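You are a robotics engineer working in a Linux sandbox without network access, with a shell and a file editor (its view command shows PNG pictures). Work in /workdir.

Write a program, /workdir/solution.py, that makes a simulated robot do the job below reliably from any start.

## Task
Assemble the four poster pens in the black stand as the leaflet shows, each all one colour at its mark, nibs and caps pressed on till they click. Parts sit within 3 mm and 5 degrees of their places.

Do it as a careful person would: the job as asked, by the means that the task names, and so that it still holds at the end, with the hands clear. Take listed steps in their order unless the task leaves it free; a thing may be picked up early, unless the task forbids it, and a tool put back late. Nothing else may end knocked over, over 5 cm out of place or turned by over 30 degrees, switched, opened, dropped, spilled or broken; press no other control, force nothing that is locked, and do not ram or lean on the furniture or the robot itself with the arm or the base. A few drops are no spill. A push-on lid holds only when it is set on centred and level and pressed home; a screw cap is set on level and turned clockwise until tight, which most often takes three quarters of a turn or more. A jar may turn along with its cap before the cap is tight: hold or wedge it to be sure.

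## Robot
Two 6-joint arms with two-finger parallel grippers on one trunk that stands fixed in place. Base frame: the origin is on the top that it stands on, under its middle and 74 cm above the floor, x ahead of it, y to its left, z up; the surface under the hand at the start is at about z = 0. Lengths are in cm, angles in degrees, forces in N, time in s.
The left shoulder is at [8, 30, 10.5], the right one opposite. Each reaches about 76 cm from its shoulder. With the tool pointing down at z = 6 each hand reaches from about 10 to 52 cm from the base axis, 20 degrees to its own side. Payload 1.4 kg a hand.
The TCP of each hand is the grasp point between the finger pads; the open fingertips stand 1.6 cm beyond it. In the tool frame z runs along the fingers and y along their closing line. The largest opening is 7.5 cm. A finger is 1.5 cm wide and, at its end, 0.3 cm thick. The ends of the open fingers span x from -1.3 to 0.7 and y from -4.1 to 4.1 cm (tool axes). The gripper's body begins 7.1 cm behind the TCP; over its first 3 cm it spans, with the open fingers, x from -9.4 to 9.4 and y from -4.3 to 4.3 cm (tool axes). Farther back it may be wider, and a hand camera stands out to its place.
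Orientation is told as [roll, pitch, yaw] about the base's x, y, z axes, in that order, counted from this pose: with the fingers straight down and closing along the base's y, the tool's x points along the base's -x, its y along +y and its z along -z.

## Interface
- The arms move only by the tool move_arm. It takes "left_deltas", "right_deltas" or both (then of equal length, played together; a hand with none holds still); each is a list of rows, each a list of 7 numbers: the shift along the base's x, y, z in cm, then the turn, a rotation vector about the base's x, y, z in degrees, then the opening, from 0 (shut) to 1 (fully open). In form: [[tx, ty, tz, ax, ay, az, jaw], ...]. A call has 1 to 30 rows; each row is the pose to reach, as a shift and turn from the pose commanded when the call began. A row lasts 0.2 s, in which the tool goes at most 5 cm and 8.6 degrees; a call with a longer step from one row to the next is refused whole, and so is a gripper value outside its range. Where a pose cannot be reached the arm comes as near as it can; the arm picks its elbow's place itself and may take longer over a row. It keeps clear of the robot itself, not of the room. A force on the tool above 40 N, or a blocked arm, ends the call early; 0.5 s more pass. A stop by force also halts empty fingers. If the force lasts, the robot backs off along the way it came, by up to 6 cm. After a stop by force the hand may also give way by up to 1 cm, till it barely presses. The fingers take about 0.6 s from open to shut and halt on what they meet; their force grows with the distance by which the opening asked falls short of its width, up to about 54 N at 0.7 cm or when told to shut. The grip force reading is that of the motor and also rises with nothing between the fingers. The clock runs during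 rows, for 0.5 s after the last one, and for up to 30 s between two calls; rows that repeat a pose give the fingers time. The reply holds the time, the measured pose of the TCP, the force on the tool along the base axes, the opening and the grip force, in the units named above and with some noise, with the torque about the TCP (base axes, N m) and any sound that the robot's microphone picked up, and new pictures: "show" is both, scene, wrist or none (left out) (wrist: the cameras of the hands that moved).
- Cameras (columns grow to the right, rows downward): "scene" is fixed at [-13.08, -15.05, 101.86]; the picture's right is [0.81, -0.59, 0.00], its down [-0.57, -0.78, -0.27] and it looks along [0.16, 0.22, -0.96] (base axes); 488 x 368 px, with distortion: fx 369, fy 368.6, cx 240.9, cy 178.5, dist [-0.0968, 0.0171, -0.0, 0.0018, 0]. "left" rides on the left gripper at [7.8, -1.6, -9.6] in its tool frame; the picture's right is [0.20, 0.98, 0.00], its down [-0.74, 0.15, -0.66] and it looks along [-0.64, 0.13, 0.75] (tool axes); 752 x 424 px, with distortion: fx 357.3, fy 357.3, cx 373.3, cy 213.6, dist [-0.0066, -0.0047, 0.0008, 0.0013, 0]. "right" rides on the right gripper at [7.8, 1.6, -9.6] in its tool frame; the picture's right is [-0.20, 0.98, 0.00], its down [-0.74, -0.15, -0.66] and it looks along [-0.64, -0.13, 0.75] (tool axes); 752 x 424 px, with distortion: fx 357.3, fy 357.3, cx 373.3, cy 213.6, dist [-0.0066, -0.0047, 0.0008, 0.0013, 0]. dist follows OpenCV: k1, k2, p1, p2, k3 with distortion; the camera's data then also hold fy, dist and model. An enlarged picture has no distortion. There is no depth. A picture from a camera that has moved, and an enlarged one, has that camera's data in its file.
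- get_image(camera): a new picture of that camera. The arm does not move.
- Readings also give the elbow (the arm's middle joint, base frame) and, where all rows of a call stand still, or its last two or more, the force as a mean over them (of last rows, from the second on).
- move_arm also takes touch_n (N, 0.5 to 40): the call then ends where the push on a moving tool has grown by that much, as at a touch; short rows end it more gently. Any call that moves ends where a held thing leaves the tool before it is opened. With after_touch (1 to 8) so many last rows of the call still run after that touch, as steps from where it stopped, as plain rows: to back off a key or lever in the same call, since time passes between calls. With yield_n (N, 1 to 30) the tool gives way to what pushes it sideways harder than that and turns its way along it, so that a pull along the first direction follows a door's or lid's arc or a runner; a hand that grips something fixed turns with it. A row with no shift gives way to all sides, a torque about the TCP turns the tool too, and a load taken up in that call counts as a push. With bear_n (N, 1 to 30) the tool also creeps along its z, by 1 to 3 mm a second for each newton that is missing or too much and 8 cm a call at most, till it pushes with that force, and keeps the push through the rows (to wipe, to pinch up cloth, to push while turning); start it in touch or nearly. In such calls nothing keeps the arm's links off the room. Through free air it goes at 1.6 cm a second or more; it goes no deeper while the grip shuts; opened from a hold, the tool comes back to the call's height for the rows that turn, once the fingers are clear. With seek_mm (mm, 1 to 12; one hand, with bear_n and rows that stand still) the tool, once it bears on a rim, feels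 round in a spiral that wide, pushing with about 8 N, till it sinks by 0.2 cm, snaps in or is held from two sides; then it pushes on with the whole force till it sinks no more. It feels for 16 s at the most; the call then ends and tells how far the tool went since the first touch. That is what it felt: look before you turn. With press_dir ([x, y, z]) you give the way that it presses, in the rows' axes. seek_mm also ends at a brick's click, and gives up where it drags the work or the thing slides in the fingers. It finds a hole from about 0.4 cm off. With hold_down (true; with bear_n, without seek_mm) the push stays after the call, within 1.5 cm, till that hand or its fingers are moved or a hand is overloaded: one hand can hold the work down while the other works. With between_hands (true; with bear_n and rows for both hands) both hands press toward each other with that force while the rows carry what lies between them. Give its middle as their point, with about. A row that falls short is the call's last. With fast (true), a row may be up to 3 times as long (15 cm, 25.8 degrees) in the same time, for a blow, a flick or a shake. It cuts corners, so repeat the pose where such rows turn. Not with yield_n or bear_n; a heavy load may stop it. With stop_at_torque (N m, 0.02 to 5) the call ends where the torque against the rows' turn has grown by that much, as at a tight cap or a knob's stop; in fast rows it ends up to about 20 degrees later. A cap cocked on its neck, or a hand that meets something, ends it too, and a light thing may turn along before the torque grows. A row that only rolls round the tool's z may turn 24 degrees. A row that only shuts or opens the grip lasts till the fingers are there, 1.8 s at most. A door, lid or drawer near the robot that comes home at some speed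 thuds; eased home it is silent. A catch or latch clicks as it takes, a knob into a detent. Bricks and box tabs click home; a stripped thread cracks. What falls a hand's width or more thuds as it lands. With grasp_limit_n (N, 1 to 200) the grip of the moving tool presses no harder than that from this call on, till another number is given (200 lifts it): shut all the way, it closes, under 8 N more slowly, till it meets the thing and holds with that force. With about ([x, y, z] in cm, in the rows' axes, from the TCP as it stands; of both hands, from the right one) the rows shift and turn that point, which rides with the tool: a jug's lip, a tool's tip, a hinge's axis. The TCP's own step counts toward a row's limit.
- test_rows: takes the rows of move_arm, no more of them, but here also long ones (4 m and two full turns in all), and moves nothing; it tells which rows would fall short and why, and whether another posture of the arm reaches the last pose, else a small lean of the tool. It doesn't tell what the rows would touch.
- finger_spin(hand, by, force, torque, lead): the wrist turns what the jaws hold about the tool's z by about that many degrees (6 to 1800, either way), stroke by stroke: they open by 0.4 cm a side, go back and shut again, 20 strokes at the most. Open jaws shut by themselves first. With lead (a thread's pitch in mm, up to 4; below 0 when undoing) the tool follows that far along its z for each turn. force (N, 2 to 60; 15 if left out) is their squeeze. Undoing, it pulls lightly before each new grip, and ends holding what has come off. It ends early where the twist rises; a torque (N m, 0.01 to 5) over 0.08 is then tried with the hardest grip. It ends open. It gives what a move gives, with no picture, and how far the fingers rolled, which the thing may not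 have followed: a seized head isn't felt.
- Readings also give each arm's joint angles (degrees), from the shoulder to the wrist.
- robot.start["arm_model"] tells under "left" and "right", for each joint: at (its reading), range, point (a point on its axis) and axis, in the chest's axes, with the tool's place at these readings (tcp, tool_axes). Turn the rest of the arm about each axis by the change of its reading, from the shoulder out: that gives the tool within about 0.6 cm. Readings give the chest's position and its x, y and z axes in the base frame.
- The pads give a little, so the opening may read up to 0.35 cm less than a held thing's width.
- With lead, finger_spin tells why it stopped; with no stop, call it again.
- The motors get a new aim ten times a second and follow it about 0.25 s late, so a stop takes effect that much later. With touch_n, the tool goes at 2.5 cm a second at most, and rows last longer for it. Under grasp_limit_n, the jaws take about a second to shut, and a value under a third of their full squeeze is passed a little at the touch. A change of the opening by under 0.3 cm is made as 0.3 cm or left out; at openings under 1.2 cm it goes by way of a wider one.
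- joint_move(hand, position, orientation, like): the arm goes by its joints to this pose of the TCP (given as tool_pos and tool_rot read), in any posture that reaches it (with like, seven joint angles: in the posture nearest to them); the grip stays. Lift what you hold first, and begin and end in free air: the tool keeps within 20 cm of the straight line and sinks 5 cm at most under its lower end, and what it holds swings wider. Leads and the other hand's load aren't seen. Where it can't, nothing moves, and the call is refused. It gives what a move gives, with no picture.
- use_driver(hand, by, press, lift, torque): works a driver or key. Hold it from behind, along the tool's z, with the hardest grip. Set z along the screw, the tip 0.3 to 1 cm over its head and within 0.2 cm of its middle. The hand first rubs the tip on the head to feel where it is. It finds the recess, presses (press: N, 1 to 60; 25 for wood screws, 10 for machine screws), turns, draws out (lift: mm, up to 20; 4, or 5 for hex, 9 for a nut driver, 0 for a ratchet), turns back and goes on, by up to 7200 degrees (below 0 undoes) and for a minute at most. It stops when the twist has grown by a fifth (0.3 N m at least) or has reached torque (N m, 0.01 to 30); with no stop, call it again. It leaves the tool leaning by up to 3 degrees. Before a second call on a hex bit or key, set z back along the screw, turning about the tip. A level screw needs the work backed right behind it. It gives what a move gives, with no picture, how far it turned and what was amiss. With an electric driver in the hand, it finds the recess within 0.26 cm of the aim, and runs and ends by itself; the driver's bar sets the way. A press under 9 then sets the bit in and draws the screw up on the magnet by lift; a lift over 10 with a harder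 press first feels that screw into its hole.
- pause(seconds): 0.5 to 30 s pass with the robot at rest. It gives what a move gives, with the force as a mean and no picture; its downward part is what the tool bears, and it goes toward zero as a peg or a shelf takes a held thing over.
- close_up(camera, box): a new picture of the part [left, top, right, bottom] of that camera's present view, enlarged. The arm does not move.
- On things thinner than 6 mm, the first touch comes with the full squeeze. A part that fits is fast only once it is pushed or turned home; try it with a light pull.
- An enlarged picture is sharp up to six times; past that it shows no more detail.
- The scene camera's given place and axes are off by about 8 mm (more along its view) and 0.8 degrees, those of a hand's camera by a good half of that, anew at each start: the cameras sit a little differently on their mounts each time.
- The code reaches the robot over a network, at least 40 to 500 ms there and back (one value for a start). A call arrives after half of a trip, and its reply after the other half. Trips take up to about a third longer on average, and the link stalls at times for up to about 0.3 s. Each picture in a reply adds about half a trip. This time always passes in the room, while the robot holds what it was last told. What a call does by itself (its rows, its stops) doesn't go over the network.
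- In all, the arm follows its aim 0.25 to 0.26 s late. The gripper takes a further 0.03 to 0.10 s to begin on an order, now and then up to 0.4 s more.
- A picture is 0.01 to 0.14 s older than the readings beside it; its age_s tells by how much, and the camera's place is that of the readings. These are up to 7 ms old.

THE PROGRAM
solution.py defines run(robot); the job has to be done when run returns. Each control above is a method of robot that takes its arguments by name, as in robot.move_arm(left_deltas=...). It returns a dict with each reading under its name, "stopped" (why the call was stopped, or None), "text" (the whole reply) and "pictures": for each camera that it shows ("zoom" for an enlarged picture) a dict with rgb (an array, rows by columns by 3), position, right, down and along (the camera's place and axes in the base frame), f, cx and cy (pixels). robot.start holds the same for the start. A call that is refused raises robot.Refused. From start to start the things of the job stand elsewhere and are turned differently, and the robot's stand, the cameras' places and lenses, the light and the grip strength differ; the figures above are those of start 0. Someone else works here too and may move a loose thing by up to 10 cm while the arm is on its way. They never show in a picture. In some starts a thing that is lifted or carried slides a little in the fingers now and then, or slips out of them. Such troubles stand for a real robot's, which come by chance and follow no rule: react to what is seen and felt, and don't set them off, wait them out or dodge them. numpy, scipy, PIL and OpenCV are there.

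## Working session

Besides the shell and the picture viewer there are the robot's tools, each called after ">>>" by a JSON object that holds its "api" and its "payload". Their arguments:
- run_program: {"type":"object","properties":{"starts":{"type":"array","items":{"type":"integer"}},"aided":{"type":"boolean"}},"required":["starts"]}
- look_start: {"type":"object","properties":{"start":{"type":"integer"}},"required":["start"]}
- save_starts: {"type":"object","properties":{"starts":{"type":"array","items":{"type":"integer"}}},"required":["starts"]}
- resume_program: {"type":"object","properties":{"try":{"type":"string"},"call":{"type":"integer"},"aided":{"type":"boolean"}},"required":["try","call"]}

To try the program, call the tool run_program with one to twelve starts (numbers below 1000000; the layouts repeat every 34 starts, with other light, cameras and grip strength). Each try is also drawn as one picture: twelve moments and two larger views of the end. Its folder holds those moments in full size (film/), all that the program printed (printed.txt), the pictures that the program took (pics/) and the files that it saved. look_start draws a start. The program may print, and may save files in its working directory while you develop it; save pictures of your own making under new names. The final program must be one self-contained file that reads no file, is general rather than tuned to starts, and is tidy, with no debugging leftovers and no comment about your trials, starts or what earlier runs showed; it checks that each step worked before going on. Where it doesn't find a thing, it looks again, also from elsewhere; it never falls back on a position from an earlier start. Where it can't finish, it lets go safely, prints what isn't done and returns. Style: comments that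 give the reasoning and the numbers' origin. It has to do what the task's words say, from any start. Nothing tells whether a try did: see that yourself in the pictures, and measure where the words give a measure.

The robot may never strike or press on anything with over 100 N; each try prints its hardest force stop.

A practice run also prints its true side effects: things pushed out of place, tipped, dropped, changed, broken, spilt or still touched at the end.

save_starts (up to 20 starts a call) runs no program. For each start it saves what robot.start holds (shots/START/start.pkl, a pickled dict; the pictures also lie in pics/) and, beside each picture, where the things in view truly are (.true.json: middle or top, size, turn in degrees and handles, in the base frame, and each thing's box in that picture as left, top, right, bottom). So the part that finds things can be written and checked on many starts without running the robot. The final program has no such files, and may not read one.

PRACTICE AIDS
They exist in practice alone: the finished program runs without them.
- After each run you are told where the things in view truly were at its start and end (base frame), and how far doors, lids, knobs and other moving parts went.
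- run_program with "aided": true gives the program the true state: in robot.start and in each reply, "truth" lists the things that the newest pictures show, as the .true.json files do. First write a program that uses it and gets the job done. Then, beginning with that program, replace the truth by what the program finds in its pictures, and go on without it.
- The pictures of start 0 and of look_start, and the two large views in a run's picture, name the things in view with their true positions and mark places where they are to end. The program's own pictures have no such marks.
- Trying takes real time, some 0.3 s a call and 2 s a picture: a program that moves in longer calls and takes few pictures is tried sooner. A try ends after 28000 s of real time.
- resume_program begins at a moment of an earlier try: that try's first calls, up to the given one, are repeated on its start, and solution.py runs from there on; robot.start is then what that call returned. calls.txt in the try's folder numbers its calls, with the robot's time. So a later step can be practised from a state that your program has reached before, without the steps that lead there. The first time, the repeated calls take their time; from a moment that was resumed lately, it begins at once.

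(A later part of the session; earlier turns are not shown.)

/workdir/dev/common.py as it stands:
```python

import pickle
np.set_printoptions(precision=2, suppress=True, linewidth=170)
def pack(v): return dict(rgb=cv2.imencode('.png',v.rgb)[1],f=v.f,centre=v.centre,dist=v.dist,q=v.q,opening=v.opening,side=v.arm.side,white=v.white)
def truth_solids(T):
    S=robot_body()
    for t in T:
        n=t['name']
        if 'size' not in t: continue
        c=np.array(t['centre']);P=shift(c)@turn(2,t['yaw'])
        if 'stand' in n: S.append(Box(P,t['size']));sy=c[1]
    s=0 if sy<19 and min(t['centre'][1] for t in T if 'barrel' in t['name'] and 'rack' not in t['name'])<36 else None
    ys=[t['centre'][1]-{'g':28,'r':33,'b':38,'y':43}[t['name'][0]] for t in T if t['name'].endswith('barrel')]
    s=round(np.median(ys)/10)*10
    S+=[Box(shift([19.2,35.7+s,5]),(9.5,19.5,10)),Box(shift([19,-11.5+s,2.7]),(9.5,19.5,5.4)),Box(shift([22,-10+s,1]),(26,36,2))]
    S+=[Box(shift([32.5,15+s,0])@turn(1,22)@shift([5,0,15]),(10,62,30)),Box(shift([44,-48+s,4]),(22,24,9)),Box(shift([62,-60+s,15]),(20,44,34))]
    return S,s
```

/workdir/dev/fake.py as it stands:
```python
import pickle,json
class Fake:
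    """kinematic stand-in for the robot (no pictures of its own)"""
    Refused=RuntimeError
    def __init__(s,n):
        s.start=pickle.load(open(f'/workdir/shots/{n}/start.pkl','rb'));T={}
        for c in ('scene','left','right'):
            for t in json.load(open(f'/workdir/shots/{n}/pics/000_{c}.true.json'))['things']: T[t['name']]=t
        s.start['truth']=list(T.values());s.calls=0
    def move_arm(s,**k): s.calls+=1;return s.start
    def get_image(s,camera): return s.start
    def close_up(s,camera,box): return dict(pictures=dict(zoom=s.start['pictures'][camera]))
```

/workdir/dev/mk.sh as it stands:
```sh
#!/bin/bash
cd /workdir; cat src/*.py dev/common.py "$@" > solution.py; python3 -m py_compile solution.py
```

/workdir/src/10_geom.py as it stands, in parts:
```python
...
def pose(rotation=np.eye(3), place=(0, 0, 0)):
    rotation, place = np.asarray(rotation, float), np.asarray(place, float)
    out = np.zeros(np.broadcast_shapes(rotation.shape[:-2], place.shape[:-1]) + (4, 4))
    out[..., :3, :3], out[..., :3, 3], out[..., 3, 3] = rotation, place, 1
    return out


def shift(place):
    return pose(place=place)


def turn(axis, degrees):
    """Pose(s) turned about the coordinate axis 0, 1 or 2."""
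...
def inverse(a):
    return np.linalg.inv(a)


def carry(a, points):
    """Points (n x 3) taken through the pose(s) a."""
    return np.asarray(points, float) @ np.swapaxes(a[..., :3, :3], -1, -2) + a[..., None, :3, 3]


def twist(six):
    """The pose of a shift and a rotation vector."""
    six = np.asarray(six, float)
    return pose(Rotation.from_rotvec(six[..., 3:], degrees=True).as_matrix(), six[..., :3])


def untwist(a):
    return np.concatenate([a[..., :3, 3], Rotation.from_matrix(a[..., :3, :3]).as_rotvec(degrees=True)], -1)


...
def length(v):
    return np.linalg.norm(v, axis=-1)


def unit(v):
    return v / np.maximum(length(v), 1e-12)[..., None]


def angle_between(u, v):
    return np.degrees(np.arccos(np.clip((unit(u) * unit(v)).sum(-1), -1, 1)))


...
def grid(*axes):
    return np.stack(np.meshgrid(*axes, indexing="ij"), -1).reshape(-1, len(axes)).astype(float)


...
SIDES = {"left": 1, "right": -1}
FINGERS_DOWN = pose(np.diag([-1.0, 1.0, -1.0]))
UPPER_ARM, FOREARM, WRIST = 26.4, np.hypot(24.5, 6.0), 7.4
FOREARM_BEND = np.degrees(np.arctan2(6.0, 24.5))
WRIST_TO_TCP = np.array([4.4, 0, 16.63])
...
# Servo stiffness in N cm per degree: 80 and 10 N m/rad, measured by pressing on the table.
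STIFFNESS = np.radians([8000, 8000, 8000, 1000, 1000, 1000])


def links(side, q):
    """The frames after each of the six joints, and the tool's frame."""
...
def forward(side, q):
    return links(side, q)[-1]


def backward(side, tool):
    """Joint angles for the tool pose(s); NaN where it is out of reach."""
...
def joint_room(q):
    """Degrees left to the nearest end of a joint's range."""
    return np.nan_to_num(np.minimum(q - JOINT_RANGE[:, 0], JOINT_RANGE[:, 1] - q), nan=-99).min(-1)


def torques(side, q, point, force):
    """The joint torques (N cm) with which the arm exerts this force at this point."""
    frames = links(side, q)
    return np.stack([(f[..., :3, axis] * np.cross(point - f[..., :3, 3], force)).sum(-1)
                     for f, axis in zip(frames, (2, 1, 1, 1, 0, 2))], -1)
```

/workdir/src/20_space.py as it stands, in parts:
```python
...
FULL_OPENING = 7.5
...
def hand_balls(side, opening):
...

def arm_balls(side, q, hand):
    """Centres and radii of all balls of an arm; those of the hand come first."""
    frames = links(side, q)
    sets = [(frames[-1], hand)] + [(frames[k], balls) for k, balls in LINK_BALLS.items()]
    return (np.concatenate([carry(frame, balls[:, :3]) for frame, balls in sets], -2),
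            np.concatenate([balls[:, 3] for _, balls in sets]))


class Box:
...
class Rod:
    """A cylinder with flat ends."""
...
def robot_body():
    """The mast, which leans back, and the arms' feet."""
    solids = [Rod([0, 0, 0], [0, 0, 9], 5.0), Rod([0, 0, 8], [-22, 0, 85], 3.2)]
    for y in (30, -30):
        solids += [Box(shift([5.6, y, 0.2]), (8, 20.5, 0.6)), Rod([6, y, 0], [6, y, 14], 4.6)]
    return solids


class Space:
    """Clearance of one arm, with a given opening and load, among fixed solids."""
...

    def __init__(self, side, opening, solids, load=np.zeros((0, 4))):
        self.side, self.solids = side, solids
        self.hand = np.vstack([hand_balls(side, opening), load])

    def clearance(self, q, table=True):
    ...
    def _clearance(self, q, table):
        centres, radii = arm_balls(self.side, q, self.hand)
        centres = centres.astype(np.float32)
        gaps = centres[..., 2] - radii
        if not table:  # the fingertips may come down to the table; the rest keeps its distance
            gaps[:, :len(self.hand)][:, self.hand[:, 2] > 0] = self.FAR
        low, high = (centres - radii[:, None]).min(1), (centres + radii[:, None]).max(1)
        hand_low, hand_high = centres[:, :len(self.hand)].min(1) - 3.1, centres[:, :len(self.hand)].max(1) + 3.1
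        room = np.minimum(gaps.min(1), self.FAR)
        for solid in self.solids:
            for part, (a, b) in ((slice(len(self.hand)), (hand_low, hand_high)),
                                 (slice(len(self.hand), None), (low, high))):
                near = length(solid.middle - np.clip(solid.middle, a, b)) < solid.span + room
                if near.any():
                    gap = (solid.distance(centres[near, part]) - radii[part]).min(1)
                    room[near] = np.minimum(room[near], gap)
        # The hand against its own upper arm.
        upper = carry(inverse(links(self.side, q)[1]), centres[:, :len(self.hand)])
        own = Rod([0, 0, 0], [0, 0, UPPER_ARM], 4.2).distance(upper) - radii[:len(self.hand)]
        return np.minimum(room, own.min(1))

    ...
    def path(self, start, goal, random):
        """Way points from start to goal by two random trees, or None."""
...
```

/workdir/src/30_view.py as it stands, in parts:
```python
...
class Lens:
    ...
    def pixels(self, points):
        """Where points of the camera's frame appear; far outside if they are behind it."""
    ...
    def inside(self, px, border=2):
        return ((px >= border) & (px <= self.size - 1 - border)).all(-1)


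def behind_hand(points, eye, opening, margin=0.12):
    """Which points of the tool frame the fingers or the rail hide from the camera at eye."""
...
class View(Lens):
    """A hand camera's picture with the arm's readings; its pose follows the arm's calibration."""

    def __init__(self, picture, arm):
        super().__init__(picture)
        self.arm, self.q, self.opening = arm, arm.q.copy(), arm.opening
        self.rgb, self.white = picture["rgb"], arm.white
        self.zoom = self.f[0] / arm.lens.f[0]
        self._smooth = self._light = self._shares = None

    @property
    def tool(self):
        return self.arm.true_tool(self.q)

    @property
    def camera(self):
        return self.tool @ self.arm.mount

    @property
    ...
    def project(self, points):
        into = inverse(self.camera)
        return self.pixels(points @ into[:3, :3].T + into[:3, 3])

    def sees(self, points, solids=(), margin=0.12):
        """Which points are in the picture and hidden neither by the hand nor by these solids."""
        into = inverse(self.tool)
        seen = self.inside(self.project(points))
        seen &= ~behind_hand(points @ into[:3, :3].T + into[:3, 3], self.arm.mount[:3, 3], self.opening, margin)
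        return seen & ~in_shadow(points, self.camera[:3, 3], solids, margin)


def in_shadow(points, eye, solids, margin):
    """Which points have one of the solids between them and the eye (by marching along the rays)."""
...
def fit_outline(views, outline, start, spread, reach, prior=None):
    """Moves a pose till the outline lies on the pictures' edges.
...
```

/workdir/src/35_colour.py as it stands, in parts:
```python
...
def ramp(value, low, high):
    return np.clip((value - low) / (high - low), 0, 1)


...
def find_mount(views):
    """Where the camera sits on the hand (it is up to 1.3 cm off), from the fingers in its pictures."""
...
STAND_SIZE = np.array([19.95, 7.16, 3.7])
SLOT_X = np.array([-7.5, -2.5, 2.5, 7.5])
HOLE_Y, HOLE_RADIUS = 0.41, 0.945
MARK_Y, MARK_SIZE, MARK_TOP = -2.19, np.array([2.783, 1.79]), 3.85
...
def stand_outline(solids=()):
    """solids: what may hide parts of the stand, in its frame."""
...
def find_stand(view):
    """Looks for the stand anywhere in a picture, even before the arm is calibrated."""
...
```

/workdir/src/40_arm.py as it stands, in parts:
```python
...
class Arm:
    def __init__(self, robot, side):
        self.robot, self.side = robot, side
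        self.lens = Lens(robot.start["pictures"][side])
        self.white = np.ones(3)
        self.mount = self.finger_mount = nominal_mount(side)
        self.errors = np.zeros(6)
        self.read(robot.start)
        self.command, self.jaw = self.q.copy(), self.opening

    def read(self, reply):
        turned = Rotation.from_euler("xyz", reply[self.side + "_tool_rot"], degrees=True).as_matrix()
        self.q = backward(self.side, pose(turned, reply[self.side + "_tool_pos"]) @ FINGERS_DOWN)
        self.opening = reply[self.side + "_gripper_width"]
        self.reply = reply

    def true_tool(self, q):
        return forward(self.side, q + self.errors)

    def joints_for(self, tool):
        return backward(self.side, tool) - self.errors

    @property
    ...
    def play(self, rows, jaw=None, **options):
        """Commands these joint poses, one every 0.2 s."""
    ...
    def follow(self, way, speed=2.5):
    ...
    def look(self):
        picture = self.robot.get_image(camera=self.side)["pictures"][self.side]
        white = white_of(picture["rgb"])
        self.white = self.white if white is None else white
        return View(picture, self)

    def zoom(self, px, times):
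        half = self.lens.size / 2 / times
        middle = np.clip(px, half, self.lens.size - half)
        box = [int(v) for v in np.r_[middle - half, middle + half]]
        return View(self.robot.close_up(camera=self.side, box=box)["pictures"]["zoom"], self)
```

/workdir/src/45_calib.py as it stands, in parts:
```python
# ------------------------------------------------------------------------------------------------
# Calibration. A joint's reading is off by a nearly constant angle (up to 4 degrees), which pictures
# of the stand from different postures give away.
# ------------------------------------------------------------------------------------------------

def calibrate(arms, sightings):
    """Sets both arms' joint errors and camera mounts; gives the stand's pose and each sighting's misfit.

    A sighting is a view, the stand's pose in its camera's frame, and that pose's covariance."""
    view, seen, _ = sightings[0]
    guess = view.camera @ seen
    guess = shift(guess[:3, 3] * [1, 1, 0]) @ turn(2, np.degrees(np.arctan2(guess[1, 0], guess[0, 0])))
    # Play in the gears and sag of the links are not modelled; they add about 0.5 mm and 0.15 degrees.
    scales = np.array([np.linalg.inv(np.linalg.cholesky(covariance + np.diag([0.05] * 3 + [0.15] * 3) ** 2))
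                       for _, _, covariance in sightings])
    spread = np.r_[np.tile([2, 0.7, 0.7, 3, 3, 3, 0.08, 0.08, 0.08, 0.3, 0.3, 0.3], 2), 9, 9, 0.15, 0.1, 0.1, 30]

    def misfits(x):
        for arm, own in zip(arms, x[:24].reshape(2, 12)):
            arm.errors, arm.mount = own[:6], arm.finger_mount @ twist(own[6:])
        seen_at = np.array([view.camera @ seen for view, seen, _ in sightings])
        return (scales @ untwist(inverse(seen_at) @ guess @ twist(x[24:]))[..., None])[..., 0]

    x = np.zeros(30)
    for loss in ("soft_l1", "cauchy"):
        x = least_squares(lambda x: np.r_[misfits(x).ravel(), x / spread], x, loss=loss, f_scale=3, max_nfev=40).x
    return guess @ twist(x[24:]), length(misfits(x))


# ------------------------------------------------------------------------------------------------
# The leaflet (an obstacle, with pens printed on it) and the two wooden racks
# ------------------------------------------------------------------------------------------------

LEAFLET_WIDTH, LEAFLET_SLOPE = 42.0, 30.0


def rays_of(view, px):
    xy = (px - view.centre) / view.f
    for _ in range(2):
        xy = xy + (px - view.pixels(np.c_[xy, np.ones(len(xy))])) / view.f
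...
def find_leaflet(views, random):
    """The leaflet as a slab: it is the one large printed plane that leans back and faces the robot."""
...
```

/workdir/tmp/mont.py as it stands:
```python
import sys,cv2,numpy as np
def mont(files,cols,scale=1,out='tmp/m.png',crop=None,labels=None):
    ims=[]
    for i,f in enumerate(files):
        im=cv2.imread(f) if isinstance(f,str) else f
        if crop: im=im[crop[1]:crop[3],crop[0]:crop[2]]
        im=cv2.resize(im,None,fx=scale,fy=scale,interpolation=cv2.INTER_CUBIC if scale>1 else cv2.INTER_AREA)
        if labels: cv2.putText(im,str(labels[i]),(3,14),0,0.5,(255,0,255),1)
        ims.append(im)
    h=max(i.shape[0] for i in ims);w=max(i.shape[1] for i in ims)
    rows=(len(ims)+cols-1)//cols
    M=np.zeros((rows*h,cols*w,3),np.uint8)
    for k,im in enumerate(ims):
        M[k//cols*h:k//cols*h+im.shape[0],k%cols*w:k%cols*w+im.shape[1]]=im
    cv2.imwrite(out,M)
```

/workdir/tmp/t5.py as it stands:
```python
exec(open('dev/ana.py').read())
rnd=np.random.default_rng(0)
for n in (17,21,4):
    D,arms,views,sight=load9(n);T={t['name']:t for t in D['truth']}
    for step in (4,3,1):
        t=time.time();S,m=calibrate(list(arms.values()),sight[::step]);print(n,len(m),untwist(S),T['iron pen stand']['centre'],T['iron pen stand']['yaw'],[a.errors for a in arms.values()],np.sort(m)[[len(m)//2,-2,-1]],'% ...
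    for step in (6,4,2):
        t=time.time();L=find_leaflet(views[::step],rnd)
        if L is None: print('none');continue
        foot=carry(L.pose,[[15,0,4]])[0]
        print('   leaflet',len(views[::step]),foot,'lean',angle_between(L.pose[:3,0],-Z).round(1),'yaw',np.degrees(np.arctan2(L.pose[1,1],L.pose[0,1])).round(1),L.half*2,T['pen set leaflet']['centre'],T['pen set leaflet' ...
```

```bash
cd /workdir && cat > tmp/t6.py <<'E'
exec(open('dev/ana.py').read())
ALL=pickle.load(open('tmp/obs.pkl','rb'))
def grav(side,q):
    f=links(side,q);pts=[(carry(f[1],[[0,0,13]])[0],1.5,2),(carry(f[2],[[-2,0,12]])[0],1.0,3),(carry(f[3],[[3,0,-6]])[0],.45,4),(carry(f[5],[[0,0,-6]])[0],1.0,6)]
    return sum(torques(side,q,p,np.array([0,0,9.81*m]))*(np.arange(6)<k) for p,m,k in pts)/100
def fk(side,q,b,l):
    heading = shift([6, 30 * SIDES[side], 10.5]) @ twist(b) @ turn(2, q[..., 0])
    shoulder = heading @ shift([2+l[0], l[4], 0]) @ turn(1, q[..., 1])
    elbow = shoulder @ shift([0, 0, UPPER_ARM+l[1]]) @ turn(1, q[..., 2] - FOREARM_BEND)
    pitch = elbow @ shift([0, 0, FOREARM+l[2]]) @ turn(1, q[..., 3] + FOREARM_BEND - 180)
    tilt = pitch @ shift([l[5], 0, -WRIST-l[3]]) @ turn(0, q[..., 4])
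    return tilt @ turn(2, q[..., 5]) @ FINGERS_DOWN @ shift(WRIST_TO_TCP)
for n,(S,obs) in ALL.items():
  for h in SIDES:
    O=[o for o in obs if o['side']==h];Q=np.array([o['q'] for o in O]);G=np.array([grav(h,q) for q in Q]);DQ=np.sign([o['dq'] for o in O])
    print(n,h,len(O))
    for name,sb,sl,ss in [('off',0,0,0),('base',1,0,0),('len',0,1,0),('both',1,1,0),('scale',0,0,1),('base+scale',1,0,1)]:
        def err(x):
            dq=x[:6]+G*x[18:24]*[0,.05,.05,.4,.4,.4]-DQ*[.11,0,0,0,0,0]
            cam=fk(h,Q+dq,x[24:30]*sb,x[30:36]*sl)@O[0]['mount']@twist(x[6:12]);St=S@twist(x[12:18]);cs=np.array([o['cs'] for o in O]);cs[:,2,3]*=1+ss*x[36]/100
            return untwist(inverse(cam@cs)@St)
        def res(x):
            e=err(x);return np.r_[np.concatenate([np.linalg.solve(np.linalg.cholesky(o['cov']+np.diag([.03,.03,.03,.1,.1,.1])**2),v) for o,v in zip(O,e)]),x[:6]/3,x[6:12]/[.1,.1,.1,.3,.3,.3],x[12:18]/[.03,.03,.02,.01,.01,.3],x[18:24],x[24:]/1]
        r=least_squares(res,np.zeros(37),loss='soft_l1',f_scale=2);x=r.x
        print('  %-10s'%name,'%4.0f'%r.cost,'off',x[:6],'mnt',x[6:12],*(['b',x[24:30]] if sb else []),*(['l',x[30:36]] if sl else []),*(['s %.2f'%x[36]] if ss else []))
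E
python3 tmp/t6.py | cut -c1-230
```

```text
17 left 19
  off         154 off [-4.16 -0.1   0.34 -3.62  2.4   0.41] mnt [-0.07  0.08 -0.22 -0.49  0.12  0.31]
  base         47 off [-0.61  0.54 -0.29 -3.51  2.27  0.81] mnt [ 0.01 -0.01  0.01 -0.21  0.06  0.01] b [-1.46 -0.02  0.03 -0.04 -0.8  -0.07]
  len         127 off [-4.08  0.1   0.03 -3.63  2.61  0.39] mnt [-0.06  0.48 -0.56 -0.41  0.07  0.21] l [-0.14 -0.8  -0.48 -0.22 -0.16 -0.07]
  both         45 off [-0.59  0.45 -0.11 -3.48  2.26  0.78] mnt [ 0.01 -0.01  0.02 -0.21  0.05  0.  ] b [-1.46 -0.03 -0.14 -0.12 -0.84 -0.07] l [ 0.05 -0.12 -0.15 -0.29 -0.    0.14]
  scale       149 off [-4.17 -0.22  0.68 -3.81  2.41  0.41] mnt [-0.08  0.15 -0.01 -0.5   0.13  0.3 ] s -1.29
  base+scale   47 off [-0.61  0.53 -0.27 -3.52  2.27  0.81] mnt [ 0.01 -0.    0.02 -0.21  0.06  0.01] b [-1.46 -0.02  0.03 -0.03 -0.8  -0.07] s -0.06
17 right 20
  off          69 off [-0.59 -0.81  1.07 -0.77  1.99 -3.02] mnt [ 0.03  0.08 -0.11 -0.27 -0.01 -0.05]
  base         29 off [-0.43 -0.24  0.39 -0.68  2.05 -3.31] mnt [-0.01  0.07 -0.05 -0.22  0.03  0.1 ] b [-0.03 -0.41 -0.02 -0.1  -0.45 -0.05]
  len          53 off [-0.7  -0.12  0.35 -0.84  1.95 -3.05] mnt [ 0.03  0.17 -0.19 -0.24  0.01 -0.01] l [-0.28 -0.04 -0.06  0.11  0.1  -0.07]
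  both         25 off [-0.42 -0.12  0.45 -0.8   2.04 -3.29] mnt [-0.01  0.03 -0.04 -0.26  0.03  0.1 ] b [ 0.   -0.48  0.07 -0.2  -0.4  -0.05] l [-0.19  0.11  0.09  0.12  0.05  0.04]
  scale        65 off [-0.59 -0.81  1.28 -0.81  2.   -3.02] mnt [ 0.03  0.09 -0.01 -0.31 -0.01 -0.04] s -0.51
  base+scale   28 off [-0.41 -0.26  0.51 -0.71  2.05 -3.31] mnt [-0.01  0.07 -0.01 -0.25  0.03  0.1 ] b [-0.01 -0.39 -0.   -0.13 -0.45 -0.05] s -0.23
21 left 17
  off          93 off [-1.31 -0.53  0.68  0.84  0.45 -2.63] mnt [ 0.03 -0.12  0.01 -0.4   0.04  0.01]
  base         32 off [ 0.06  0.07  0.68  1.22  0.46 -2.66] mnt [ 0.02 -0.02 -0.03 -0.39  0.03  0.03] b [ 0.79 -0.35 -0.26  0.12 -1.03  0.01]
  len          78 off [-1.39 -0.31 -0.03  1.34  0.42 -2.64] mnt [ 0.04 -0.32  0.19 -0.29  0.08  0.01] l [ 0.07  0.81  0.49  0.76  0.02 -0.01]
  both         29 off [ 0.03  0.32  0.3   1.22  0.41 -2.61] mnt [ 0.01  0.   -0.06 -0.37  0.05  0.05] b [ 0.8  -0.35 -0.39  0.15 -0.91  0.  ] l [-0.16  0.01  0.16 -0.03  0.03 -0.15]
  scale        92 off [-1.31 -0.49  0.56  0.91  0.45 -2.63] mnt [ 0.03 -0.15 -0.05 -0.39  0.04  0.02] s 0.39
  base+scale   32 off [ 0.06  0.06  0.7   1.21  0.46 -2.66] mnt [ 0.01 -0.02 -0.02 -0.39  0.03  0.03] b [ 0.79 -0.35 -0.26  0.12 -1.03  0.01] s -0.09
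21 right 18
  off         118 off [ 0.71 -0.49 -0.13 -2.86  0.09 -3.66] mnt [ 0.08 -0.02 -0.04 -0.13 -0.14 -0.3 ]
  base         75 off [-0.06  0.29 -0.61 -2.98  0.08 -4.16] mnt [ 0.   -0.09  0.13 -0.12 -0.01  0.03] b [-0.99 -0.31  0.05 -0.02 -0.72 -0.01]
  len          93 off [ 0.55 -0.09 -0.63 -2.63  0.01 -3.6 ] mnt [ 0.05  0.03 -0.13 -0.15 -0.13 -0.19] l [ 0.31 -0.07 -0.21 -0.26  0.21 -0.25]
  both         69 off [-0.11  0.   -0.28 -3.06  0.03 -4.  ] mnt [-0.01 -0.07  0.09 -0.14 -0.03  0.04] b [-0.94 -0.27  0.28  0.01 -0.58 -0.01] l [ 0.29 -0.01 -0.12  0.06  0.15 -0.21]
  scale       118 off [ 0.71 -0.49 -0.16 -2.85  0.09 -3.66] mnt [ 0.08 -0.02 -0.06 -0.12 -0.14 -0.3 ] s 0.08
  base+scale   74 off [-0.06  0.3  -0.69 -2.94  0.08 -4.16] mnt [-0.   -0.09  0.08 -0.08 -0.01  0.04] b [-1.   -0.3   0.01  0.08 -0.74 -0.01] s 0.20
4 left 18
  off         152 off [ 1.32  0.14  0.45  2.29 -0.5   0.91] mnt [-0.04 -0.05  0.05 -0.09  0.06  0.14]
  base         73 off [ 0.69 -0.21  0.73  2.42 -0.57  1.08] mnt [-0.02  0.06 -0.05 -0.07  0.03  0.05] b [ 1.23 -0.21 -0.24 -0.07 -0.55  0.08]
  len         137 off [ 1.76 -0.61  1.04  2.21 -0.45  0.72] mnt [-0.03 -0.23  0.22 -0.08  0.05  0.1 ] l [ 0.09  0.67  0.29  0.37 -0.02  0.3 ]
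  both         72 off [ 0.72 -0.17  0.68  2.31 -0.57  1.04] mnt [-0.01  0.06 -0.06 -0.07  0.02  0.04] b [ 1.21 -0.21 -0.18 -0.   -0.49  0.08] l [-0.07  0.12  0.04  0.15  0.01  0.02]
  scale       150 off [ 1.38  0.25  0.21  2.37 -0.5   0.92] mnt [-0.04 -0.09 -0.05 -0.07  0.05  0.15] s 0.58
  base+scale   73 off [ 0.69 -0.22  0.74  2.42 -0.57  1.07] mnt [-0.02  0.06 -0.04 -0.07  0.03  0.05] b [ 1.24 -0.21 -0.24 -0.07 -0.55  0.08] s -0.03
4 right 20
  off          65 off [-0.26 -0.01  0.13 -0.76  1.23  2.71] mnt [ 0.03  0.05 -0.03 -0.17  0.14  0.01]
  base         44 off [-0.13  0.09  0.12 -0.84  1.3   2.38] mnt [ 0.01  0.01 -0.02 -0.24  0.18  0.1 ] b [ 0.01 -0.11  0.07 -0.37 -0.53 -0.01]
  len          57 off [-0.36  0.38 -0.07 -0.78  1.17  2.78] mnt [ 0.03  0.03 -0.02 -0.17  0.16  0.04] l [-0.37 -0.01  0.14  0.01  0.12  0.11]
  both         42 off [-0.15  0.39  0.02 -0.89  1.28  2.42] mnt [ 0.01 -0.03  0.02 -0.23  0.17  0.1 ] b [-0.03 -0.19  0.09 -0.43 -0.47 -0.02] l [-0.18  0.09  0.12  0.01  0.02 -0.01]
  scale        65 off [-0.26  0.01  0.16 -0.77  1.23  2.72] mnt [ 0.03  0.06 -0.   -0.18  0.14  0.01] s -0.14
  base+scale   44 off [-0.14  0.07  0.19 -0.87  1.3   2.39] mnt [ 0.01  0.01  0.03 -0.26  0.17  0.1 ] b [ 0.   -0.1   0.09 -0.43 -0.5  -0.02] s -0.24
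```

```bash
cd /workdir && cat > tmp/t7.py <<'E'
exec(open('tmp/t6.py').read().split('for n,(S')[0])
for n,(S,obs) in ALL.items():
  for h in SIDES:
    O=[o for o in obs if o['side']==h];Q=np.array([o['q'] for o in O]);G=np.array([grav(h,q) for q in Q]);DQ=np.sign([o['dq'] for o in O])
    print(n,h,len(O))
    for name,sb,sk,sg in [('base',[1]*6,0,1),('shift',[1,1,1,0,0,0],0,1),('shift nosag',[1,1,1,0,0,0],0,0),('base nosag',[1]*6,0,0),('k',0,1,1),('base+k',[1]*6,1,1)]:
        def err(x):
            dq=x[:6]+G*x[18:24]*[0,.05,.05,.4,.4,.4]*sg-DQ*[.11,0,0,0,0,0]
            tool=fk(h,Q+dq,x[24:30]*sb,np.zeros(6));tool[:,:3,3]-=sk*x[36]*(tool-forward(h,Q))[:,:3,3]
            cam=tool@O[0]['mount']@twist(x[6:12]);St=S@twist(x[12:18]);cs=np.array([o['cs'] for o in O])
            return untwist(inverse(cam@cs)@St)
        def res(x):
            e=err(x);return np.r_[np.concatenate([np.linalg.solve(np.linalg.cholesky(o['cov']+np.diag([.03,.03,.03,.1,.1,.1])**2),v) for o,v in zip(O,e)]),x[:6]/3,x[6:12]/[.1,.1,.1,.3,.3,.3],x[12:18]/[.03,.03,.02,.01,.01,.3],x[18:24],x[24:]/1]
        r=least_squares(res,np.zeros(37),loss='soft_l1',f_scale=2);x=r.x
        print('  %-11s'%name,'%4.0f'%r.cost,*(['b',x[24:30]] if sb else []),*(['k %.2f'%x[36]] if sk else []),*(['g',x[19:23]*[.05,.05,.4,.4]] if sg else []))
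F=fake.Fake(17);print({k:v for k,v in F.start.items() if k not in('pictures','truth','text','arm_model')});print(F.start['arm_model']['left'])
E
python3 tmp/t7.py | cut -c1-1500
```

```text
17 left 19
  base          47 b [-1.46 -0.02  0.03 -0.04 -0.8  -0.07] g [ 0.01 -0.01 -0.22 -0.12]
  shift         94 b [-1.61 -0.15 -0.13  0.    0.    0.  ] g [ 0.01 -0.01 -0.    0.35]
  shift nosag   96 b [-1.59 -0.19 -0.16  0.    0.    0.  ]
  base nosag    49 b [-1.45 -0.05 -0.23 -0.01 -0.76 -0.07]
  k            148 k 0.14 g [-0.03  0.01 -0.08 -0.04]
  base+k        45 b [-1.35 -0.01  0.06 -0.01 -0.9  -0.06] k -0.10 g [-0.   -0.02 -0.29 -0.06]
17 right 20
  base          29 b [-0.03 -0.41 -0.02 -0.1  -0.45 -0.05] g [-0.03 -0.02 -0.13 -0.32]
  shift         44 b [-0.17 -0.43 -0.1   0.    0.    0.  ] g [-0.02 -0.02 -0.11 -0.14]
  shift nosag   48 b [-0.21 -0.48 -0.06  0.    0.    0.  ]
  base nosag    34 b [-0.08 -0.5   0.01 -0.19 -0.41 -0.05]
  k             60 k -0.26 g [-0.06 -0.02 -0.11 -0.61]
  base+k        27 b [-0.06 -0.36 -0.03 -0.12 -0.36 -0.05] k -0.13 g [-0.03 -0.03 -0.12 -0.31]
21 left 17
  base          32 b [ 0.79 -0.35 -0.26  0.12 -1.03  0.01] g [-0.01  0.02 -0.59 -0.65]
  shift         46 b [ 0.77 -0.36 -0.22  0.    0.    0.  ] g [ 0.01  0.03 -0.49  0.5 ]
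  shift nosag   59 b [ 0.81 -0.35 -0.78  0.    0.    0.  ]
  base nosag    43 b [ 0.78 -0.35 -0.81  0.05 -0.82  0.01]
  k             92 k -0.20 g [ 0.05  0.01 -0.48  0.52]
  base+k        31 b [ 0.73 -0.31 -0.2   0.15 -1.    0.  ] k -0.10 g [-0.01  0.02 -0.57 -0.67]
21 right 18
  base          75 b [-0.99 -0.31  0.05 -0.02 -0.72 -0.01] g [-0.03 -0.06 -0.35 -0.69]
  shift         90 b [-1.33 -0.24  0.15  0.    0.    0.  ] g [-0.03 -0.06 -0.39 -0.62]
  shift nosag  107 b [-1.42 -0.33  0.16  0.    0.    0.  ]
  base nosag    89 b [-1.   -0.39  0.17 -0.4  -0.69 -0.01]
  k            113 k 0.13 g [-0.06 -0.02 -0.41 -0.96]
  base+k        69 b [-1.24 -0.16  0.27  0.08 -0.77 -0.01] k 0.21 g [-0.03 -0.03 -0.29 -1.02]
4 left 18
  base          73 b [ 1.23 -0.21 -0.24 -0.07 -0.55  0.08] g [-0.04  0.03 -0.52 -0.73]
  shift         80 b [ 1.19 -0.27 -0.18  0.    0.    0.  ] g [-0.04  0.04 -0.47 -0.45]
  shift nosag   94 b [ 1.17 -0.24 -0.5   0.    0.    0.  ]
  base nosag    88 b [ 1.22 -0.18 -0.57  0.09 -0.37  0.07]
  k            152 k 0.01 g [ 0.02  0.03 -0.53 -0.29]
  base+k        73 b [ 1.14 -0.23 -0.22 -0.1  -0.55  0.08] k -0.08 g [-0.04  0.03 -0.49 -0.8 ]
4 right 20
  base          44 b [ 0.01 -0.11  0.07 -0.37 -0.53 -0.01] g [-0.03 -0.01 -0.23 -0.2 ]
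  shift         63 b [-0.15 -0.04  0.1   0.    0.    0.  ] g [-0.03 -0.02 -0.25 -0.32]
  shift nosag   70 b [-0.15 -0.08  0.16  0.    0.    0.  ]
  base nosag    50 b [ 0.   -0.15  0.11 -0.25 -0.59 -0.01]
  k             62 k -0.21 g [-0.04 -0.04 -0.19 -0.36]
  base+k        44 b [ 0.   -0.11  0.07 -0.37 -0.53 -0.01] k -0.00 g [-0.03 -0.01 -0.23 -0.2 ]
{'stopped': None, 'time_s': 0.0, 'left_tool_pos': [30.18, 29.73, 14.45], 'left_tool_rot': [-0.2, 1.4, 0.1], 'left_ft_force': [-0.3, -0.2, 0.2], 'left_ft_torque': [-0.04, -0.02, 0.01], 'left_gripper_width': 7.5, 'left_gripper_force': 0.1, 'left_joint angles': [0.4, 4.3, 0.0, 96.0, 81.1, 89.8, 0.5], 'left_elbow': [9.99, 30.0, 36.8], 'right_tool_pos': [39.72, -29.68, 12.22], 'right_tool_rot': [0.2, 1.4, 0.1], 'right_ft_force': [-0.8, -0.4, -0.2], 'right_ft_torque': [0.01, 0.0, 0.02], 'right_gripper_width': 7.5, 'right_gripper_force': 0.0, 'right_joint angles': [0.4, 26.0, 0.0, 73.5, 81.9, 89.8, 0.3], 'right_elbow': [19.62, -29.88, 34.22], 'chest position': [0.0, -0.0, 10.51], 'chest axes': [[1.0, 0.0, 0.0], [0.0, 1.0, 0.0], [0.0, 0.0, 1.0]]}
{'at': [0.42, 4.29, 0.0, 95.96, 81.12, 89.81, 0.52], 'range': [[-148.0, 173.0], [-88.0, 118.0], [0.0, 0.0], [2.0, 175.0], [-88.0, 88.0], [2.0, 178.0], [-118.0, 118.0]], 'point': [[6.0, 30.0, -4.09], [8.0, 29.98, 0.0], [8.0, 29.98, 0.0], [9.98, 29.97, 26.33], [35.15, 29.78, 27.87], [38.92, 29.76, 20.38], [34.89, 29.78, 16.95]], 'axis': [[0.0, 0.0, -1.0], [0.0073, 1.0, 0.0], [0.0, 0.0, 0.0], [0.0073, 1.0, 0.0], [0.0073, 1.0, 0.0], [0.9997, -0.0073, -0.024], [0.024, 0.0032, 0.9997]], 'slides': [False, False, False, False, False, False, False], 'tcp': [30.18, 29.73, 3.96], 'tool_axes': [[-0.9997, -0.0017, 0.024], [-0.0018, 1.0, -0.0032], [-0.024, -0.0032, -0.9997]]}
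```

```bash
cd /workdir && python3 - <<'E'
s=open('src/10_geom.py').read()
s=s.replace('''def torques(side, q, point, force):
    """The joint torques (N cm) with which the arm exerts this force at this point."""
    frames = links(side, q)
    return np.stack([(f[..., :3, axis] * np.cross(point - f[..., :3, 3], force)).sum(-1)
                     for f, axis in zip(frames, (2, 1, 1, 1, 0, 2))], -1)
''','''def torques(frames, point, force):
    """The joint torques (N cm) with which the arm exerts this force at this point."""
    return np.stack([(f[..., :3, axis] * np.cross(point - f[..., :3, 3], force)).sum(-1)
                     for f, axis in zip(frames, (2, 1, 1, 1, 0, 2))], -1)


def sag(q):
    """How far the joints give under the hand's weight (about 12 N, 6 cm past the wrist), unread."""
    frames = links("left", q)
    return -GIVE * torques(frames, carry(frames[5], [[0, 0, -6]])[..., 0, :], 12 * Z)
''')
s=s.replace('''STIFFNESS = np.radians([8000, 8000, 8000, 1000, 1000, 1000])
''','''STIFFNESS = np.radians([8000, 8000, 8000, 1000, 1000, 1000])
# What the links bend beyond the reading, in degrees per N cm, measured with the hand cameras.
GIVE = np.array([3, 3, 3, 35, 40, 40]) * 1e-4
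''')
open('src/10_geom.py','w').write(s)

s=open('src/40_arm.py').read()
s=s.replace("self.errors = np.zeros(6)","self.errors, self.base = np.zeros(6), np.eye(4)")
s=s.replace('''    def true_tool(self, q):
        return forward(self.side, q + self.errors)

    def joints_for(self, tool):
        return backward(self.side, tool) - self.errors
''','''    def true_links(self, q):
        return [self.base @ frame for frame in links(self.side, q + self.errors + sag(q))]

    def true_tool(self, q):
        return self.base @ forward(self.side, q + self.errors + sag(q))

    def joints_for(self, tool):
        q = backward(self.side, inverse(self.base) @ tool) - self.errors
        return q - sag(q - sag(q))
''')
open('src/40_arm.py','w').write(s)

s=open('src/30_view.py').read()
s=s.replace('''        self._smooth = self._light = self._shares = None

    @property
    def tool(self):
        return self.arm.true_tool(self.q)

    @property
    def camera(self):
        return self.tool @ self.arm.mount
''','''        self._smooth = self._light = self._shares = None
        self.place()

    def place(self):
        self.tool = self.arm.true_tool(self.q)
        self.camera = self.tool @ self.arm.mount
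''').replace("readings; its pose follows the arm's calibration.","readings, placed by the arm's calibration.")
open('src/30_view.py','w').write(s)

s=open('src/45_calib.py').read()
a=s.index('def calibrate');b=s.index('# ----',a)
s=s[:a]+'''def calibrate(arms, sightings):
    """Sets both arms' errors and camera mounts; gives the stand's pose and each sighting's misfit.

    A sighting is a view, the stand's pose in its camera's frame, and that pose's covariance."""
    views, seen, covariances = zip(*sightings)
    guess = views[0].camera @ seen[0]
    guess = shift(guess[:3, 3] * [1, 1, 0]) @ turn(2, np.degrees(np.arctan2(guess[1, 0], guess[0, 0])))
    # Play in the gears is not modelled; it adds about 0.5 mm and 0.15 degrees.
    scales = np.linalg.inv(np.linalg.cholesky(np.array(covariances) + np.diag([0.05] * 3 + [0.15] * 3) ** 2))
    joints, foot, mount = [1, 0.6, 0.6, 3, 3, 3], [1, 0.4, 0.3, 0.4, 0.8, 0.01], [0.06] * 3 + [0.3] * 3
    spread = np.array(2 * (joints + foot + mount) + [9, 9, 30])
    q = np.array([view.q for view in views])

    def stand_at(x):
        return guess @ shift([x[36], x[37], 0]) @ turn(2, x[38])

    def misfits(x):
        cameras = np.zeros((len(views), 4, 4))
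        for arm, own in zip(arms, x[:36].reshape(2, 3, 6)):
            middle = shift([6, 30 * SIDES[arm.side], 10.5])
            arm.errors, arm.base = own[0], middle @ twist(own[1]) @ inverse(middle)
            arm.mount = arm.finger_mount @ twist(own[2])
            mine = np.array([view.arm is arm for view in views])
            cameras[mine] = arm.true_tool(q[mine]) @ arm.mount
        return (scales @ untwist(inverse(cameras @ np.array(seen)) @ stand_at(x))[..., None])[..., 0]

    x = np.zeros(39)
    for loss in ("soft_l1", "cauchy"):
        x = least_squares(lambda x: np.r_[misfits(x).ravel(), x / spread], x, x_scale=spread,
                          loss=loss, f_scale=3, max_nfev=40).x
    return stand_at(x), length(misfits(x))


'''+s[b:]
s=s.replace('''# Calibration. A joint's reading is off by a nearly constant angle (up to 4 degrees), which pictures
# of the stand from different postures give away.''','''# Calibration. A joint's reading is off by a nearly constant angle (up to 4 degrees) and an arm's
# foot by up to 1.5 cm; pictures of the stand from different postures give both away.''')
open('src/45_calib.py','w').write(s)
s=open('tmp/t5.py').read().replace("T={t['name']:t for t in D['truth']}","T={t['name']:t for m in (n,) for t in fake.Fake(m).start['truth']}").replace("T['pen set leaflet']['centre'],T['pen set leaflet']['yaw']","T.get('pen set leaflet',{}).get('centre'),T.get('pen set leaflet',{}).get('yaw')").replace("    for step in (6,4,2):","    for v in views: v.place()\n    for step in (6,4,2):")
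s=s.replace("[a.errors for a in arms.values()],","")
s=s.replace("'%.1fs'%(time.time()-t))\n    for v","'%.1fs'%(time.time()-t),'all',np.percentile([length(untwist(inverse(v.arm.true_tool(v.q)@v.arm.mount@c)@S)[:3]) for v,c,_ in sight],[50,90]))\n    for v")
open('tmp/t5.py','w').write(s)
E
python3 tmp/t5.py
```

```text
17 10 [  16.19   13.04    0.     -0.     -0.   -149.76] [15.5, 12.7, 1.9] -150.0 [1.63 1.8  2.91] 1.2s all [0.11 0.26]
17 13 [  16.22   13.04    0.     -0.     -0.   -149.72] [15.5, 12.7, 1.9] -150.0 [1.66 2.33 2.56] 1.3s all [0.1  0.19]
17 39 [  16.22   13.06    0.     -0.     -0.   -149.81] [15.5, 12.7, 1.9] -150.0 [2.05 3.3  3.47] 1.1s all [0.1  0.15]
none
   leaflet 12 [33.24  9.13  0.  ] lean 30.4 yaw -100.9 [31.   45.11  8.  ] None None 1.6s
   leaflet 24 [32.99  9.1  -0.  ] lean 31.6 yaw -101.4 [31.   45.42  8.  ] None None 4.1s
21 9 [22.43 32.56  0.    0.    0.    3.56] [22.5, 32.2, 1.9] 3.0 [1.19 1.81 2.34] 1.2s all [0.12 0.31]
21 12 [22.41 32.58  0.    0.    0.    3.62] [22.5, 32.2, 1.9] 3.0 [2.2  3.47 5.71] 1.1s all [0.12 0.36]
21 35 [22.43 32.62  0.    0.    0.    3.39] [22.5, 32.2, 1.9] 3.0 [1.98 4.71 4.98] 1.2s all [0.08 0.26]
none
   leaflet 14 [33.91 32.42  0.  ] lean 30.3 yaw -89.6 [31.  46.1  8. ] None None 1.8s
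   leaflet 27 [33.85 32.62  0.  ] lean 30.1 yaw -89.0 [31.   45.65  8.  ] None None 4.7s
4 10 [23.43 12.04  0.    0.    0.   79.08] [24.0, 11.9, 1.9] 79.0 [1.33 1.75 2.99] 0.9s all [0.12 0.23]
4 13 [23.5  12.07  0.    0.    0.   79.02] [24.0, 11.9, 1.9] 79.0 [2.36 6.29 7.14] 1.0s all [0.14 0.22]
4 38 [23.43 12.07  0.    0.    0.   79.05] [24.0, 11.9, 1.9] 79.0 [1.97 8.08 8.25] 1.3s all [0.09 0.21]
   leaflet 9 [33.48 13.21  0.  ] lean 30.2 yaw -89.5 [31.   56.23  8.  ] None None 0.9s
   leaflet 13 [33.58  8.15  0.  ] lean 30.1 yaw -89.4 [31.   46.46  8.  ] None None 1.6s
   leaflet 26 [33.59  8.21  0.  ] lean 30.4 yaw -89.4 [31.   46.28  8.  ] None None 4.1s
```

```bash
cd /workdir && python3 - <<'E'
s=open('src/20_space.py').read()
s=s.replace('''def arm_balls(side, q, hand):
    """Centres and radii of all balls of an arm; those of the hand come first."""
    frames = links(side, q)
''','''def arm_balls(frames, hand):
    """Centres and radii of all balls of an arm; those of the hand come first."""
''')
s=s.replace('''    def __init__(self, side, opening, solids, load=np.zeros((0, 4))):
        self.side, self.solids = side, solids
        self.hand = np.vstack([hand_balls(side, opening), load])''','''    def __init__(self, arm, opening, solids, load=np.zeros((0, 4))):
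        self.arm, self.solids = arm, solids
        self.hand = np.vstack([hand_balls(arm.side, opening), load])''')
s=s.replace("        centres, radii = arm_balls(self.side, q, self.hand)\n","        frames = self.arm.true_links(q)\n        centres, radii = arm_balls(frames, self.hand)\n")
s=s.replace("inverse(links(self.side, q)[1])","inverse(frames[1])")
open('src/20_space.py','w').write(s)
E
cat > src/60_cell.py <<'E'

# ------------------------------------------------------------------------------------------------
# The work cell: what is known of the room, and how to get about in it and look at it
# ------------------------------------------------------------------------------------------------

class Trouble(Exception):
    """A step did not work out; the caller looks again and retries."""


# The hands keep to the near part of the table, which they can survey. What lies beyond counts as filled.
NEAR_AREA = grid(np.arange(10, 35, 4), np.arange(-30, 80, 4), [1])
BEYOND = [Box(shift([67, 0, 0]), (60, 260, 26)), Box(shift([76, 0, 20]), (50, 260, 80)),
          Box(shift([-27, 0, 0]), (40, 260, 40))]
# Until the survey is done: no part is taller than 11 cm, and a leaflet may lean back behind them.
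UNSURVEYED = [Box(shift([40, 0, 0]), (64, 260, 22)), Box(shift([31.5, 40, 0]) @ turn(1, 27) @ shift([6, 0, 16]), (12, 124, 32))]


def parked(side):
    """Folded up high and turned outward, clear of the other arm's way."""
    return np.array([92 * SIDES[side], -22, 85, 72, 0, 0], float)


class Cell:
    def __init__(self, robot):
        self.random = np.random.default_rng(0)
        self.arms = [Arm(robot, side) for side in SIDES]
        self.views, self.stand, self.leaflet, self.racks, self.parts = [], None, None, [], {}
        self.surveyed = False

    def other(self, arm):
        return self.arms[arm is self.arms[0]]

    def solids(self, without=()):
        """All that stands on the table."""
        solids = robot_body() + ([self.leaflet] if self.leaflet else []) + [rack.solid for rack in self.racks]
        if self.stand is not None:
            solids.append(Box(self.stand @ shift(Z * STAND_SIZE[2] / 2), STAND_SIZE))
        return solids + [solid for part in self.parts.values() if part not in without for solid in part.solids()]

    def arm_solids(self, arm, q):
        """An arm as rods, for the other one to keep off."""
        frames = arm.true_links(q)
        joints = [frames[k][:3, 3] for k in (1, 2, 3)] + [carry(frames[5], [[0, 0, 3]])[0], frames[6][:3, 3]]
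        hand = Box(frames[6] @ shift([0.5, 0, -6]), (21, 9, 15))
        return [Rod(a - 3 * unit(b - a), b + 3 * unit(b - a), 6) for a, b in zip(joints, joints[1:4])] + [hand]

    def space(self, arm, opening, without=(), load=np.zeros((0, 4)), other_at=None):
        other = self.other(arm)
        solids = self.solids(without) + BEYOND + ([] if self.surveyed else UNSURVEYED)
        return Space(arm, opening, solids + self.arm_solids(other, other.q if other_at is None else other_at), load)

    def go(self, arm, goal):
        """Takes an arm to these joint angles; the other one is parked first."""
        other = self.other(arm)
        if abs(other.q - parked(other.side)).max() > 8:
            self.travel(other, parked(other.side))
        self.travel(arm, goal)

    def travel(self, arm, goal):
        way = self.space(arm, arm.opening).path(arm.q, goal, self.random)
        if way is None or not arm.follow(way):
            raise Trouble("the %s arm found no free way" % arm.side)

    def viewpoints(self, arm, targets, distances, elevations, count):
        """Free postures in which the camera has one of the targets a little above the fingertips."""
        tries, draw = 40 * count, self.random.uniform
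        aims = targets[self.random.integers(len(targets), size=tries)]
        cameras = (shift(aims) @ turn(2, draw(-180, 180, tries)) @ turn(1, 90 + draw(*elevations, tries))
                   @ turn(2, draw(30, 150, tries)) @ shift(-Z * draw(*distances, (tries, 1))) @ turn(0, -17))
        q = arm.joints_for(cameras @ inverse(arm.mount))
        q = q[joint_room(q) > 4][:4 * count]
        space = self.space(arm, FULL_OPENING, other_at=parked(self.other(arm).side))
        return q[space.clearance(q) > (2 if self.surveyed else 2.9)][:count]

    def sight_lines(self, arm, q, points):
        """From the points to the camera in each posture; and which of them the picture would show."""
        tools = arm.true_tool(q)
        cameras = tools @ arm.mount
        shown = arm.lens.inside(arm.lens.pixels(carry(inverse(cameras), points)), 12)
        in_hand = carry(inverse(tools), points)
        shown[shown] = ~behind_hand(in_hand[shown], arm.mount[:3, 3], arm.opening, 0.3)
        return cameras[:, None, :3, 3] - points, shown

    def look_over(self, points, earlier, distances=(22, 40)):
        """Takes the picture that adds most to the earlier views of these points."""
        seen = [(view.camera[:3, 3] - points, view.sees(points, self.solids())) for view in earlier]
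        best = (0, None, None)
        for arm in self.arms:
            q = self.viewpoints(arm, points, distances, (45, 90), 120)
            if not len(q):
                continue
            lines, shown = self.sight_lines(arm, q, points)
            gain = shown * ramp(length(lines), 60, 24) * ramp(unit(lines)[..., 2], 0.4, 0.75)
            for line, was_seen in seen:  # a view from nearly the same side adds little
                again = 0.35 + 0.6 * ramp(angle_between(lines, line), 35, 10)
                gain = gain * (1 - again * was_seen * ramp(length(line), 55, 28))
            for k in np.argsort(-gain.sum(1))[:12]:
                score = gain[k] @ ~in_shadow(points, points[0] + lines[k, 0], self.solids(), 0.1)
                score *= 1 if abs(arm.q - parked(arm.side)).max() > 8 else 0.8  # changing arms takes time
                best = max(best, (score, arm, q[k]), key=lambda option: option[0])
        if best[1] is None:
            raise Trouble("no place to look from")
        self.go(best[1], best[2])
        self.views.append(best[1].look())
        return self.views[-1]

    def measure_mounts(self):
        for arm in self.arms:
            views = [arm.look()]
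            for opening in (4.5, 1.5):
                arm.play([arm.command] * 4, jaw=opening)
                views.append(arm.look())
            views.append(arm.zoom(views[-1].project(arm.tool[:3, 3]), 2.5))
            arm.mount = arm.finger_mount = find_mount(views)[0]

    def sight_stand(self, view):
        """A sighting of the stand from where the arm is, or None; from afar the picture is enlarged."""
        fit = find_stand(view)
        middle = self.stand if fit is None else fit.pose
        views = [view]
        if middle is not None and length(middle[:3, 3] - view.camera[:3, 3]) > 28:
            views.append(view.arm.zoom(view.project(middle[:3, 3] + 3 * Z), length(middle[:3, 3] - view.camera[:3, 3]) / 19))
            fit = find_stand(views[1]) or fit
        if fit is None:
            return None
        fit = fit_outline(views, stand_outline(), fit.pose, [2] * 3 + [6] * 3, 0.15)
        # The leaflet shows stands too, but none of them level and on the table.
        if fit.found < 0.7 or abs(fit.pose[2, 3]) > 4 or angle_between(fit.pose[:3, 2], Z) > 12:
            return None
        return view, inverse(view.camera) @ fit.pose, fit.covariance

    def calibrate_arms(self):
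        sightings = []
        for _ in range(14):
            sighting = self.sight_stand(self.look_over(NEAR_AREA, self.views, (30, 45)))
            if sighting:
                self.stand = calibrate(self.arms, [sighting])[0]
                sightings.append(sighting)
                break
        else:
            raise Trouble("the stand is nowhere to be seen")
        for arm in (sighting[0].arm, self.other(sighting[0].arm)):
            tried = [view.q for view, _, _ in sightings if view.arm is arm]
            for _ in range(12):
                if sum(view.arm is arm for view, _, _ in sightings) >= 6:
                    break
                # Postures as unlike each other as can be tell the most about the joints.
                marks = carry(self.stand, grid(SLOT_X, [MARK_Y, HOLE_Y], [MARK_TOP]))
                far = max(36, length(self.stand[:2, 3] - [6, 30 * SIDES[arm.side]]) - 15)
                q = self.viewpoints(arm, marks[2:6], (19, far), (30, 90), 200)
                lines, shown = self.sight_lines(arm, q, marks)
                novelty = np.min([length(q - old) for old in tried], 0) if tried else 200 - length(q - arm.q)
                order = np.argsort(-novelty * shown.mean(1) ** 3)
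                tried.append(q[next((k for k in order[:40] if in_shadow(
                    marks, marks[0] + lines[k, 0], robot_body() + self.arm_solids(self.other(arm), parked(self.other(arm).side)), 0.5).sum() < 2), order[0])])
                self.go(arm, tried[-1])
                self.views.append(arm.look())
                sighting = self.sight_stand(self.views[-1])
                if sighting:
                    sightings.append(sighting)
                    self.stand, misfits = calibrate(self.arms, sightings)
                    print(arm.side, arm.q, misfits)
        for view in self.views:
            view.place()
E
cat > dev/common.py <<'E'


import pickle
np.set_printoptions(precision=2, suppress=True, linewidth=170)
def pack(v): return dict(rgb=cv2.imencode('.png',v.rgb)[1],f=v.f,centre=v.centre,dist=v.dist,q=v.q,opening=v.opening,side=v.arm.side,white=v.white)
def calib_of(cell): return dict(arms={a.side:(a.errors,a.base,a.mount,a.finger_mount) for a in cell.arms},stand=cell.stand,leaflet=None if cell.leaflet is None else (cell.leaflet.pose,cell.leaflet.half*2))
def set_calib(cell,c):
    for a in cell.arms: a.errors,a.base,a.mount,a.finger_mount=[np.array(x) for x in c['arms'][a.side]]
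    cell.stand=np.array(c['stand'])
    if c['leaflet'] is not None: cell.leaflet=Box(np.array(c['leaflet'][0]),c['leaflet'][1],.3)
E
cat > dev/e4.py <<'E'
def run(robot):
    import time
    cell=Cell(robot);t=time.process_time()
    cell.measure_mounts();cell.calibrate_arms();print('cpu',time.process_time()-t,'sim',cell.arms[0].reply['time_s'],len(cell.views))
    area=NEAR_AREA[abs(NEAR_AREA[:,1]-cell.stand[1,3])<42]
    for k in range(7): cell.look_over(area,cell.views)
    cell.leaflet=find_leaflet(cell.views,cell.random)
    print(untwist(cell.stand),cell.leaflet and carry(cell.leaflet.pose,[[15,0,4]]),'cpu',time.process_time()-t)
    for a in cell.arms: cell.travel(a,parked(a.side))
    print(cell.arms[0].reply['text'])
    pickle.dump(dict(calib=calib_of(cell),views=[pack(v) for v in cell.views]),open('survey.pkl','wb'))
E
dev/mk.sh dev/e4.py && cat > tmp/t8.py <<'E'
exec(open('dev/ana.py').read())
for n in (17,9,21):
    c=Cell(fake.Fake(n))
    for a in c.arms:
        t=time.time();sp=c.space(a,1.5);print(a.side,sp.clearance(a.q),sp.clearance(parked(a.side)),forward(a.side,parked(a.side))[:3,3]);w=sp.path(a.q,parked(a.side),c.random);print(w and len(w),time.time()-t)
    c.go=lambda a,q:print(a.side,q,(a.true_tool(q)@a.mount)[:3,3])
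    t=time.time();c.look_over(NEAR_AREA,[],(30,45));print(time.time()-t)
E
python3 tmp/t8.py
```

```text
left [1.42] [3.] [ 5.12 55.08 31.34]
2 0.028891324996948242
right [-3.66] [3.] [  5.12 -55.08  31.34]
2 0.0286102294921875
left [ 65.19  -7.43  94.51  83.53 -22.33 101.55] [30.07 50.06 35.12]
0.20038557052612305
left [-0.27] [3.] [ 5.12 55.08 31.34]
2 0.032186269760131836
right [-3.6] [3.] [  5.12 -55.08  31.34]
2 0.02854752540588379
left [ 65.19  -7.43  94.51  83.53 -22.33 101.55] [30.07 50.06 35.12]
0.17925786972045898
left [-0.08] [3.] [ 5.12 55.08 31.34]
2 0.020966291427612305
right [-3.44] [3.] [  5.12 -55.08  31.34]
2 0.029284000396728516
left [ 65.19  -7.43  94.51  83.53 -22.33 101.55] [30.07 50.06 35.12]
0.18459606170654297
```

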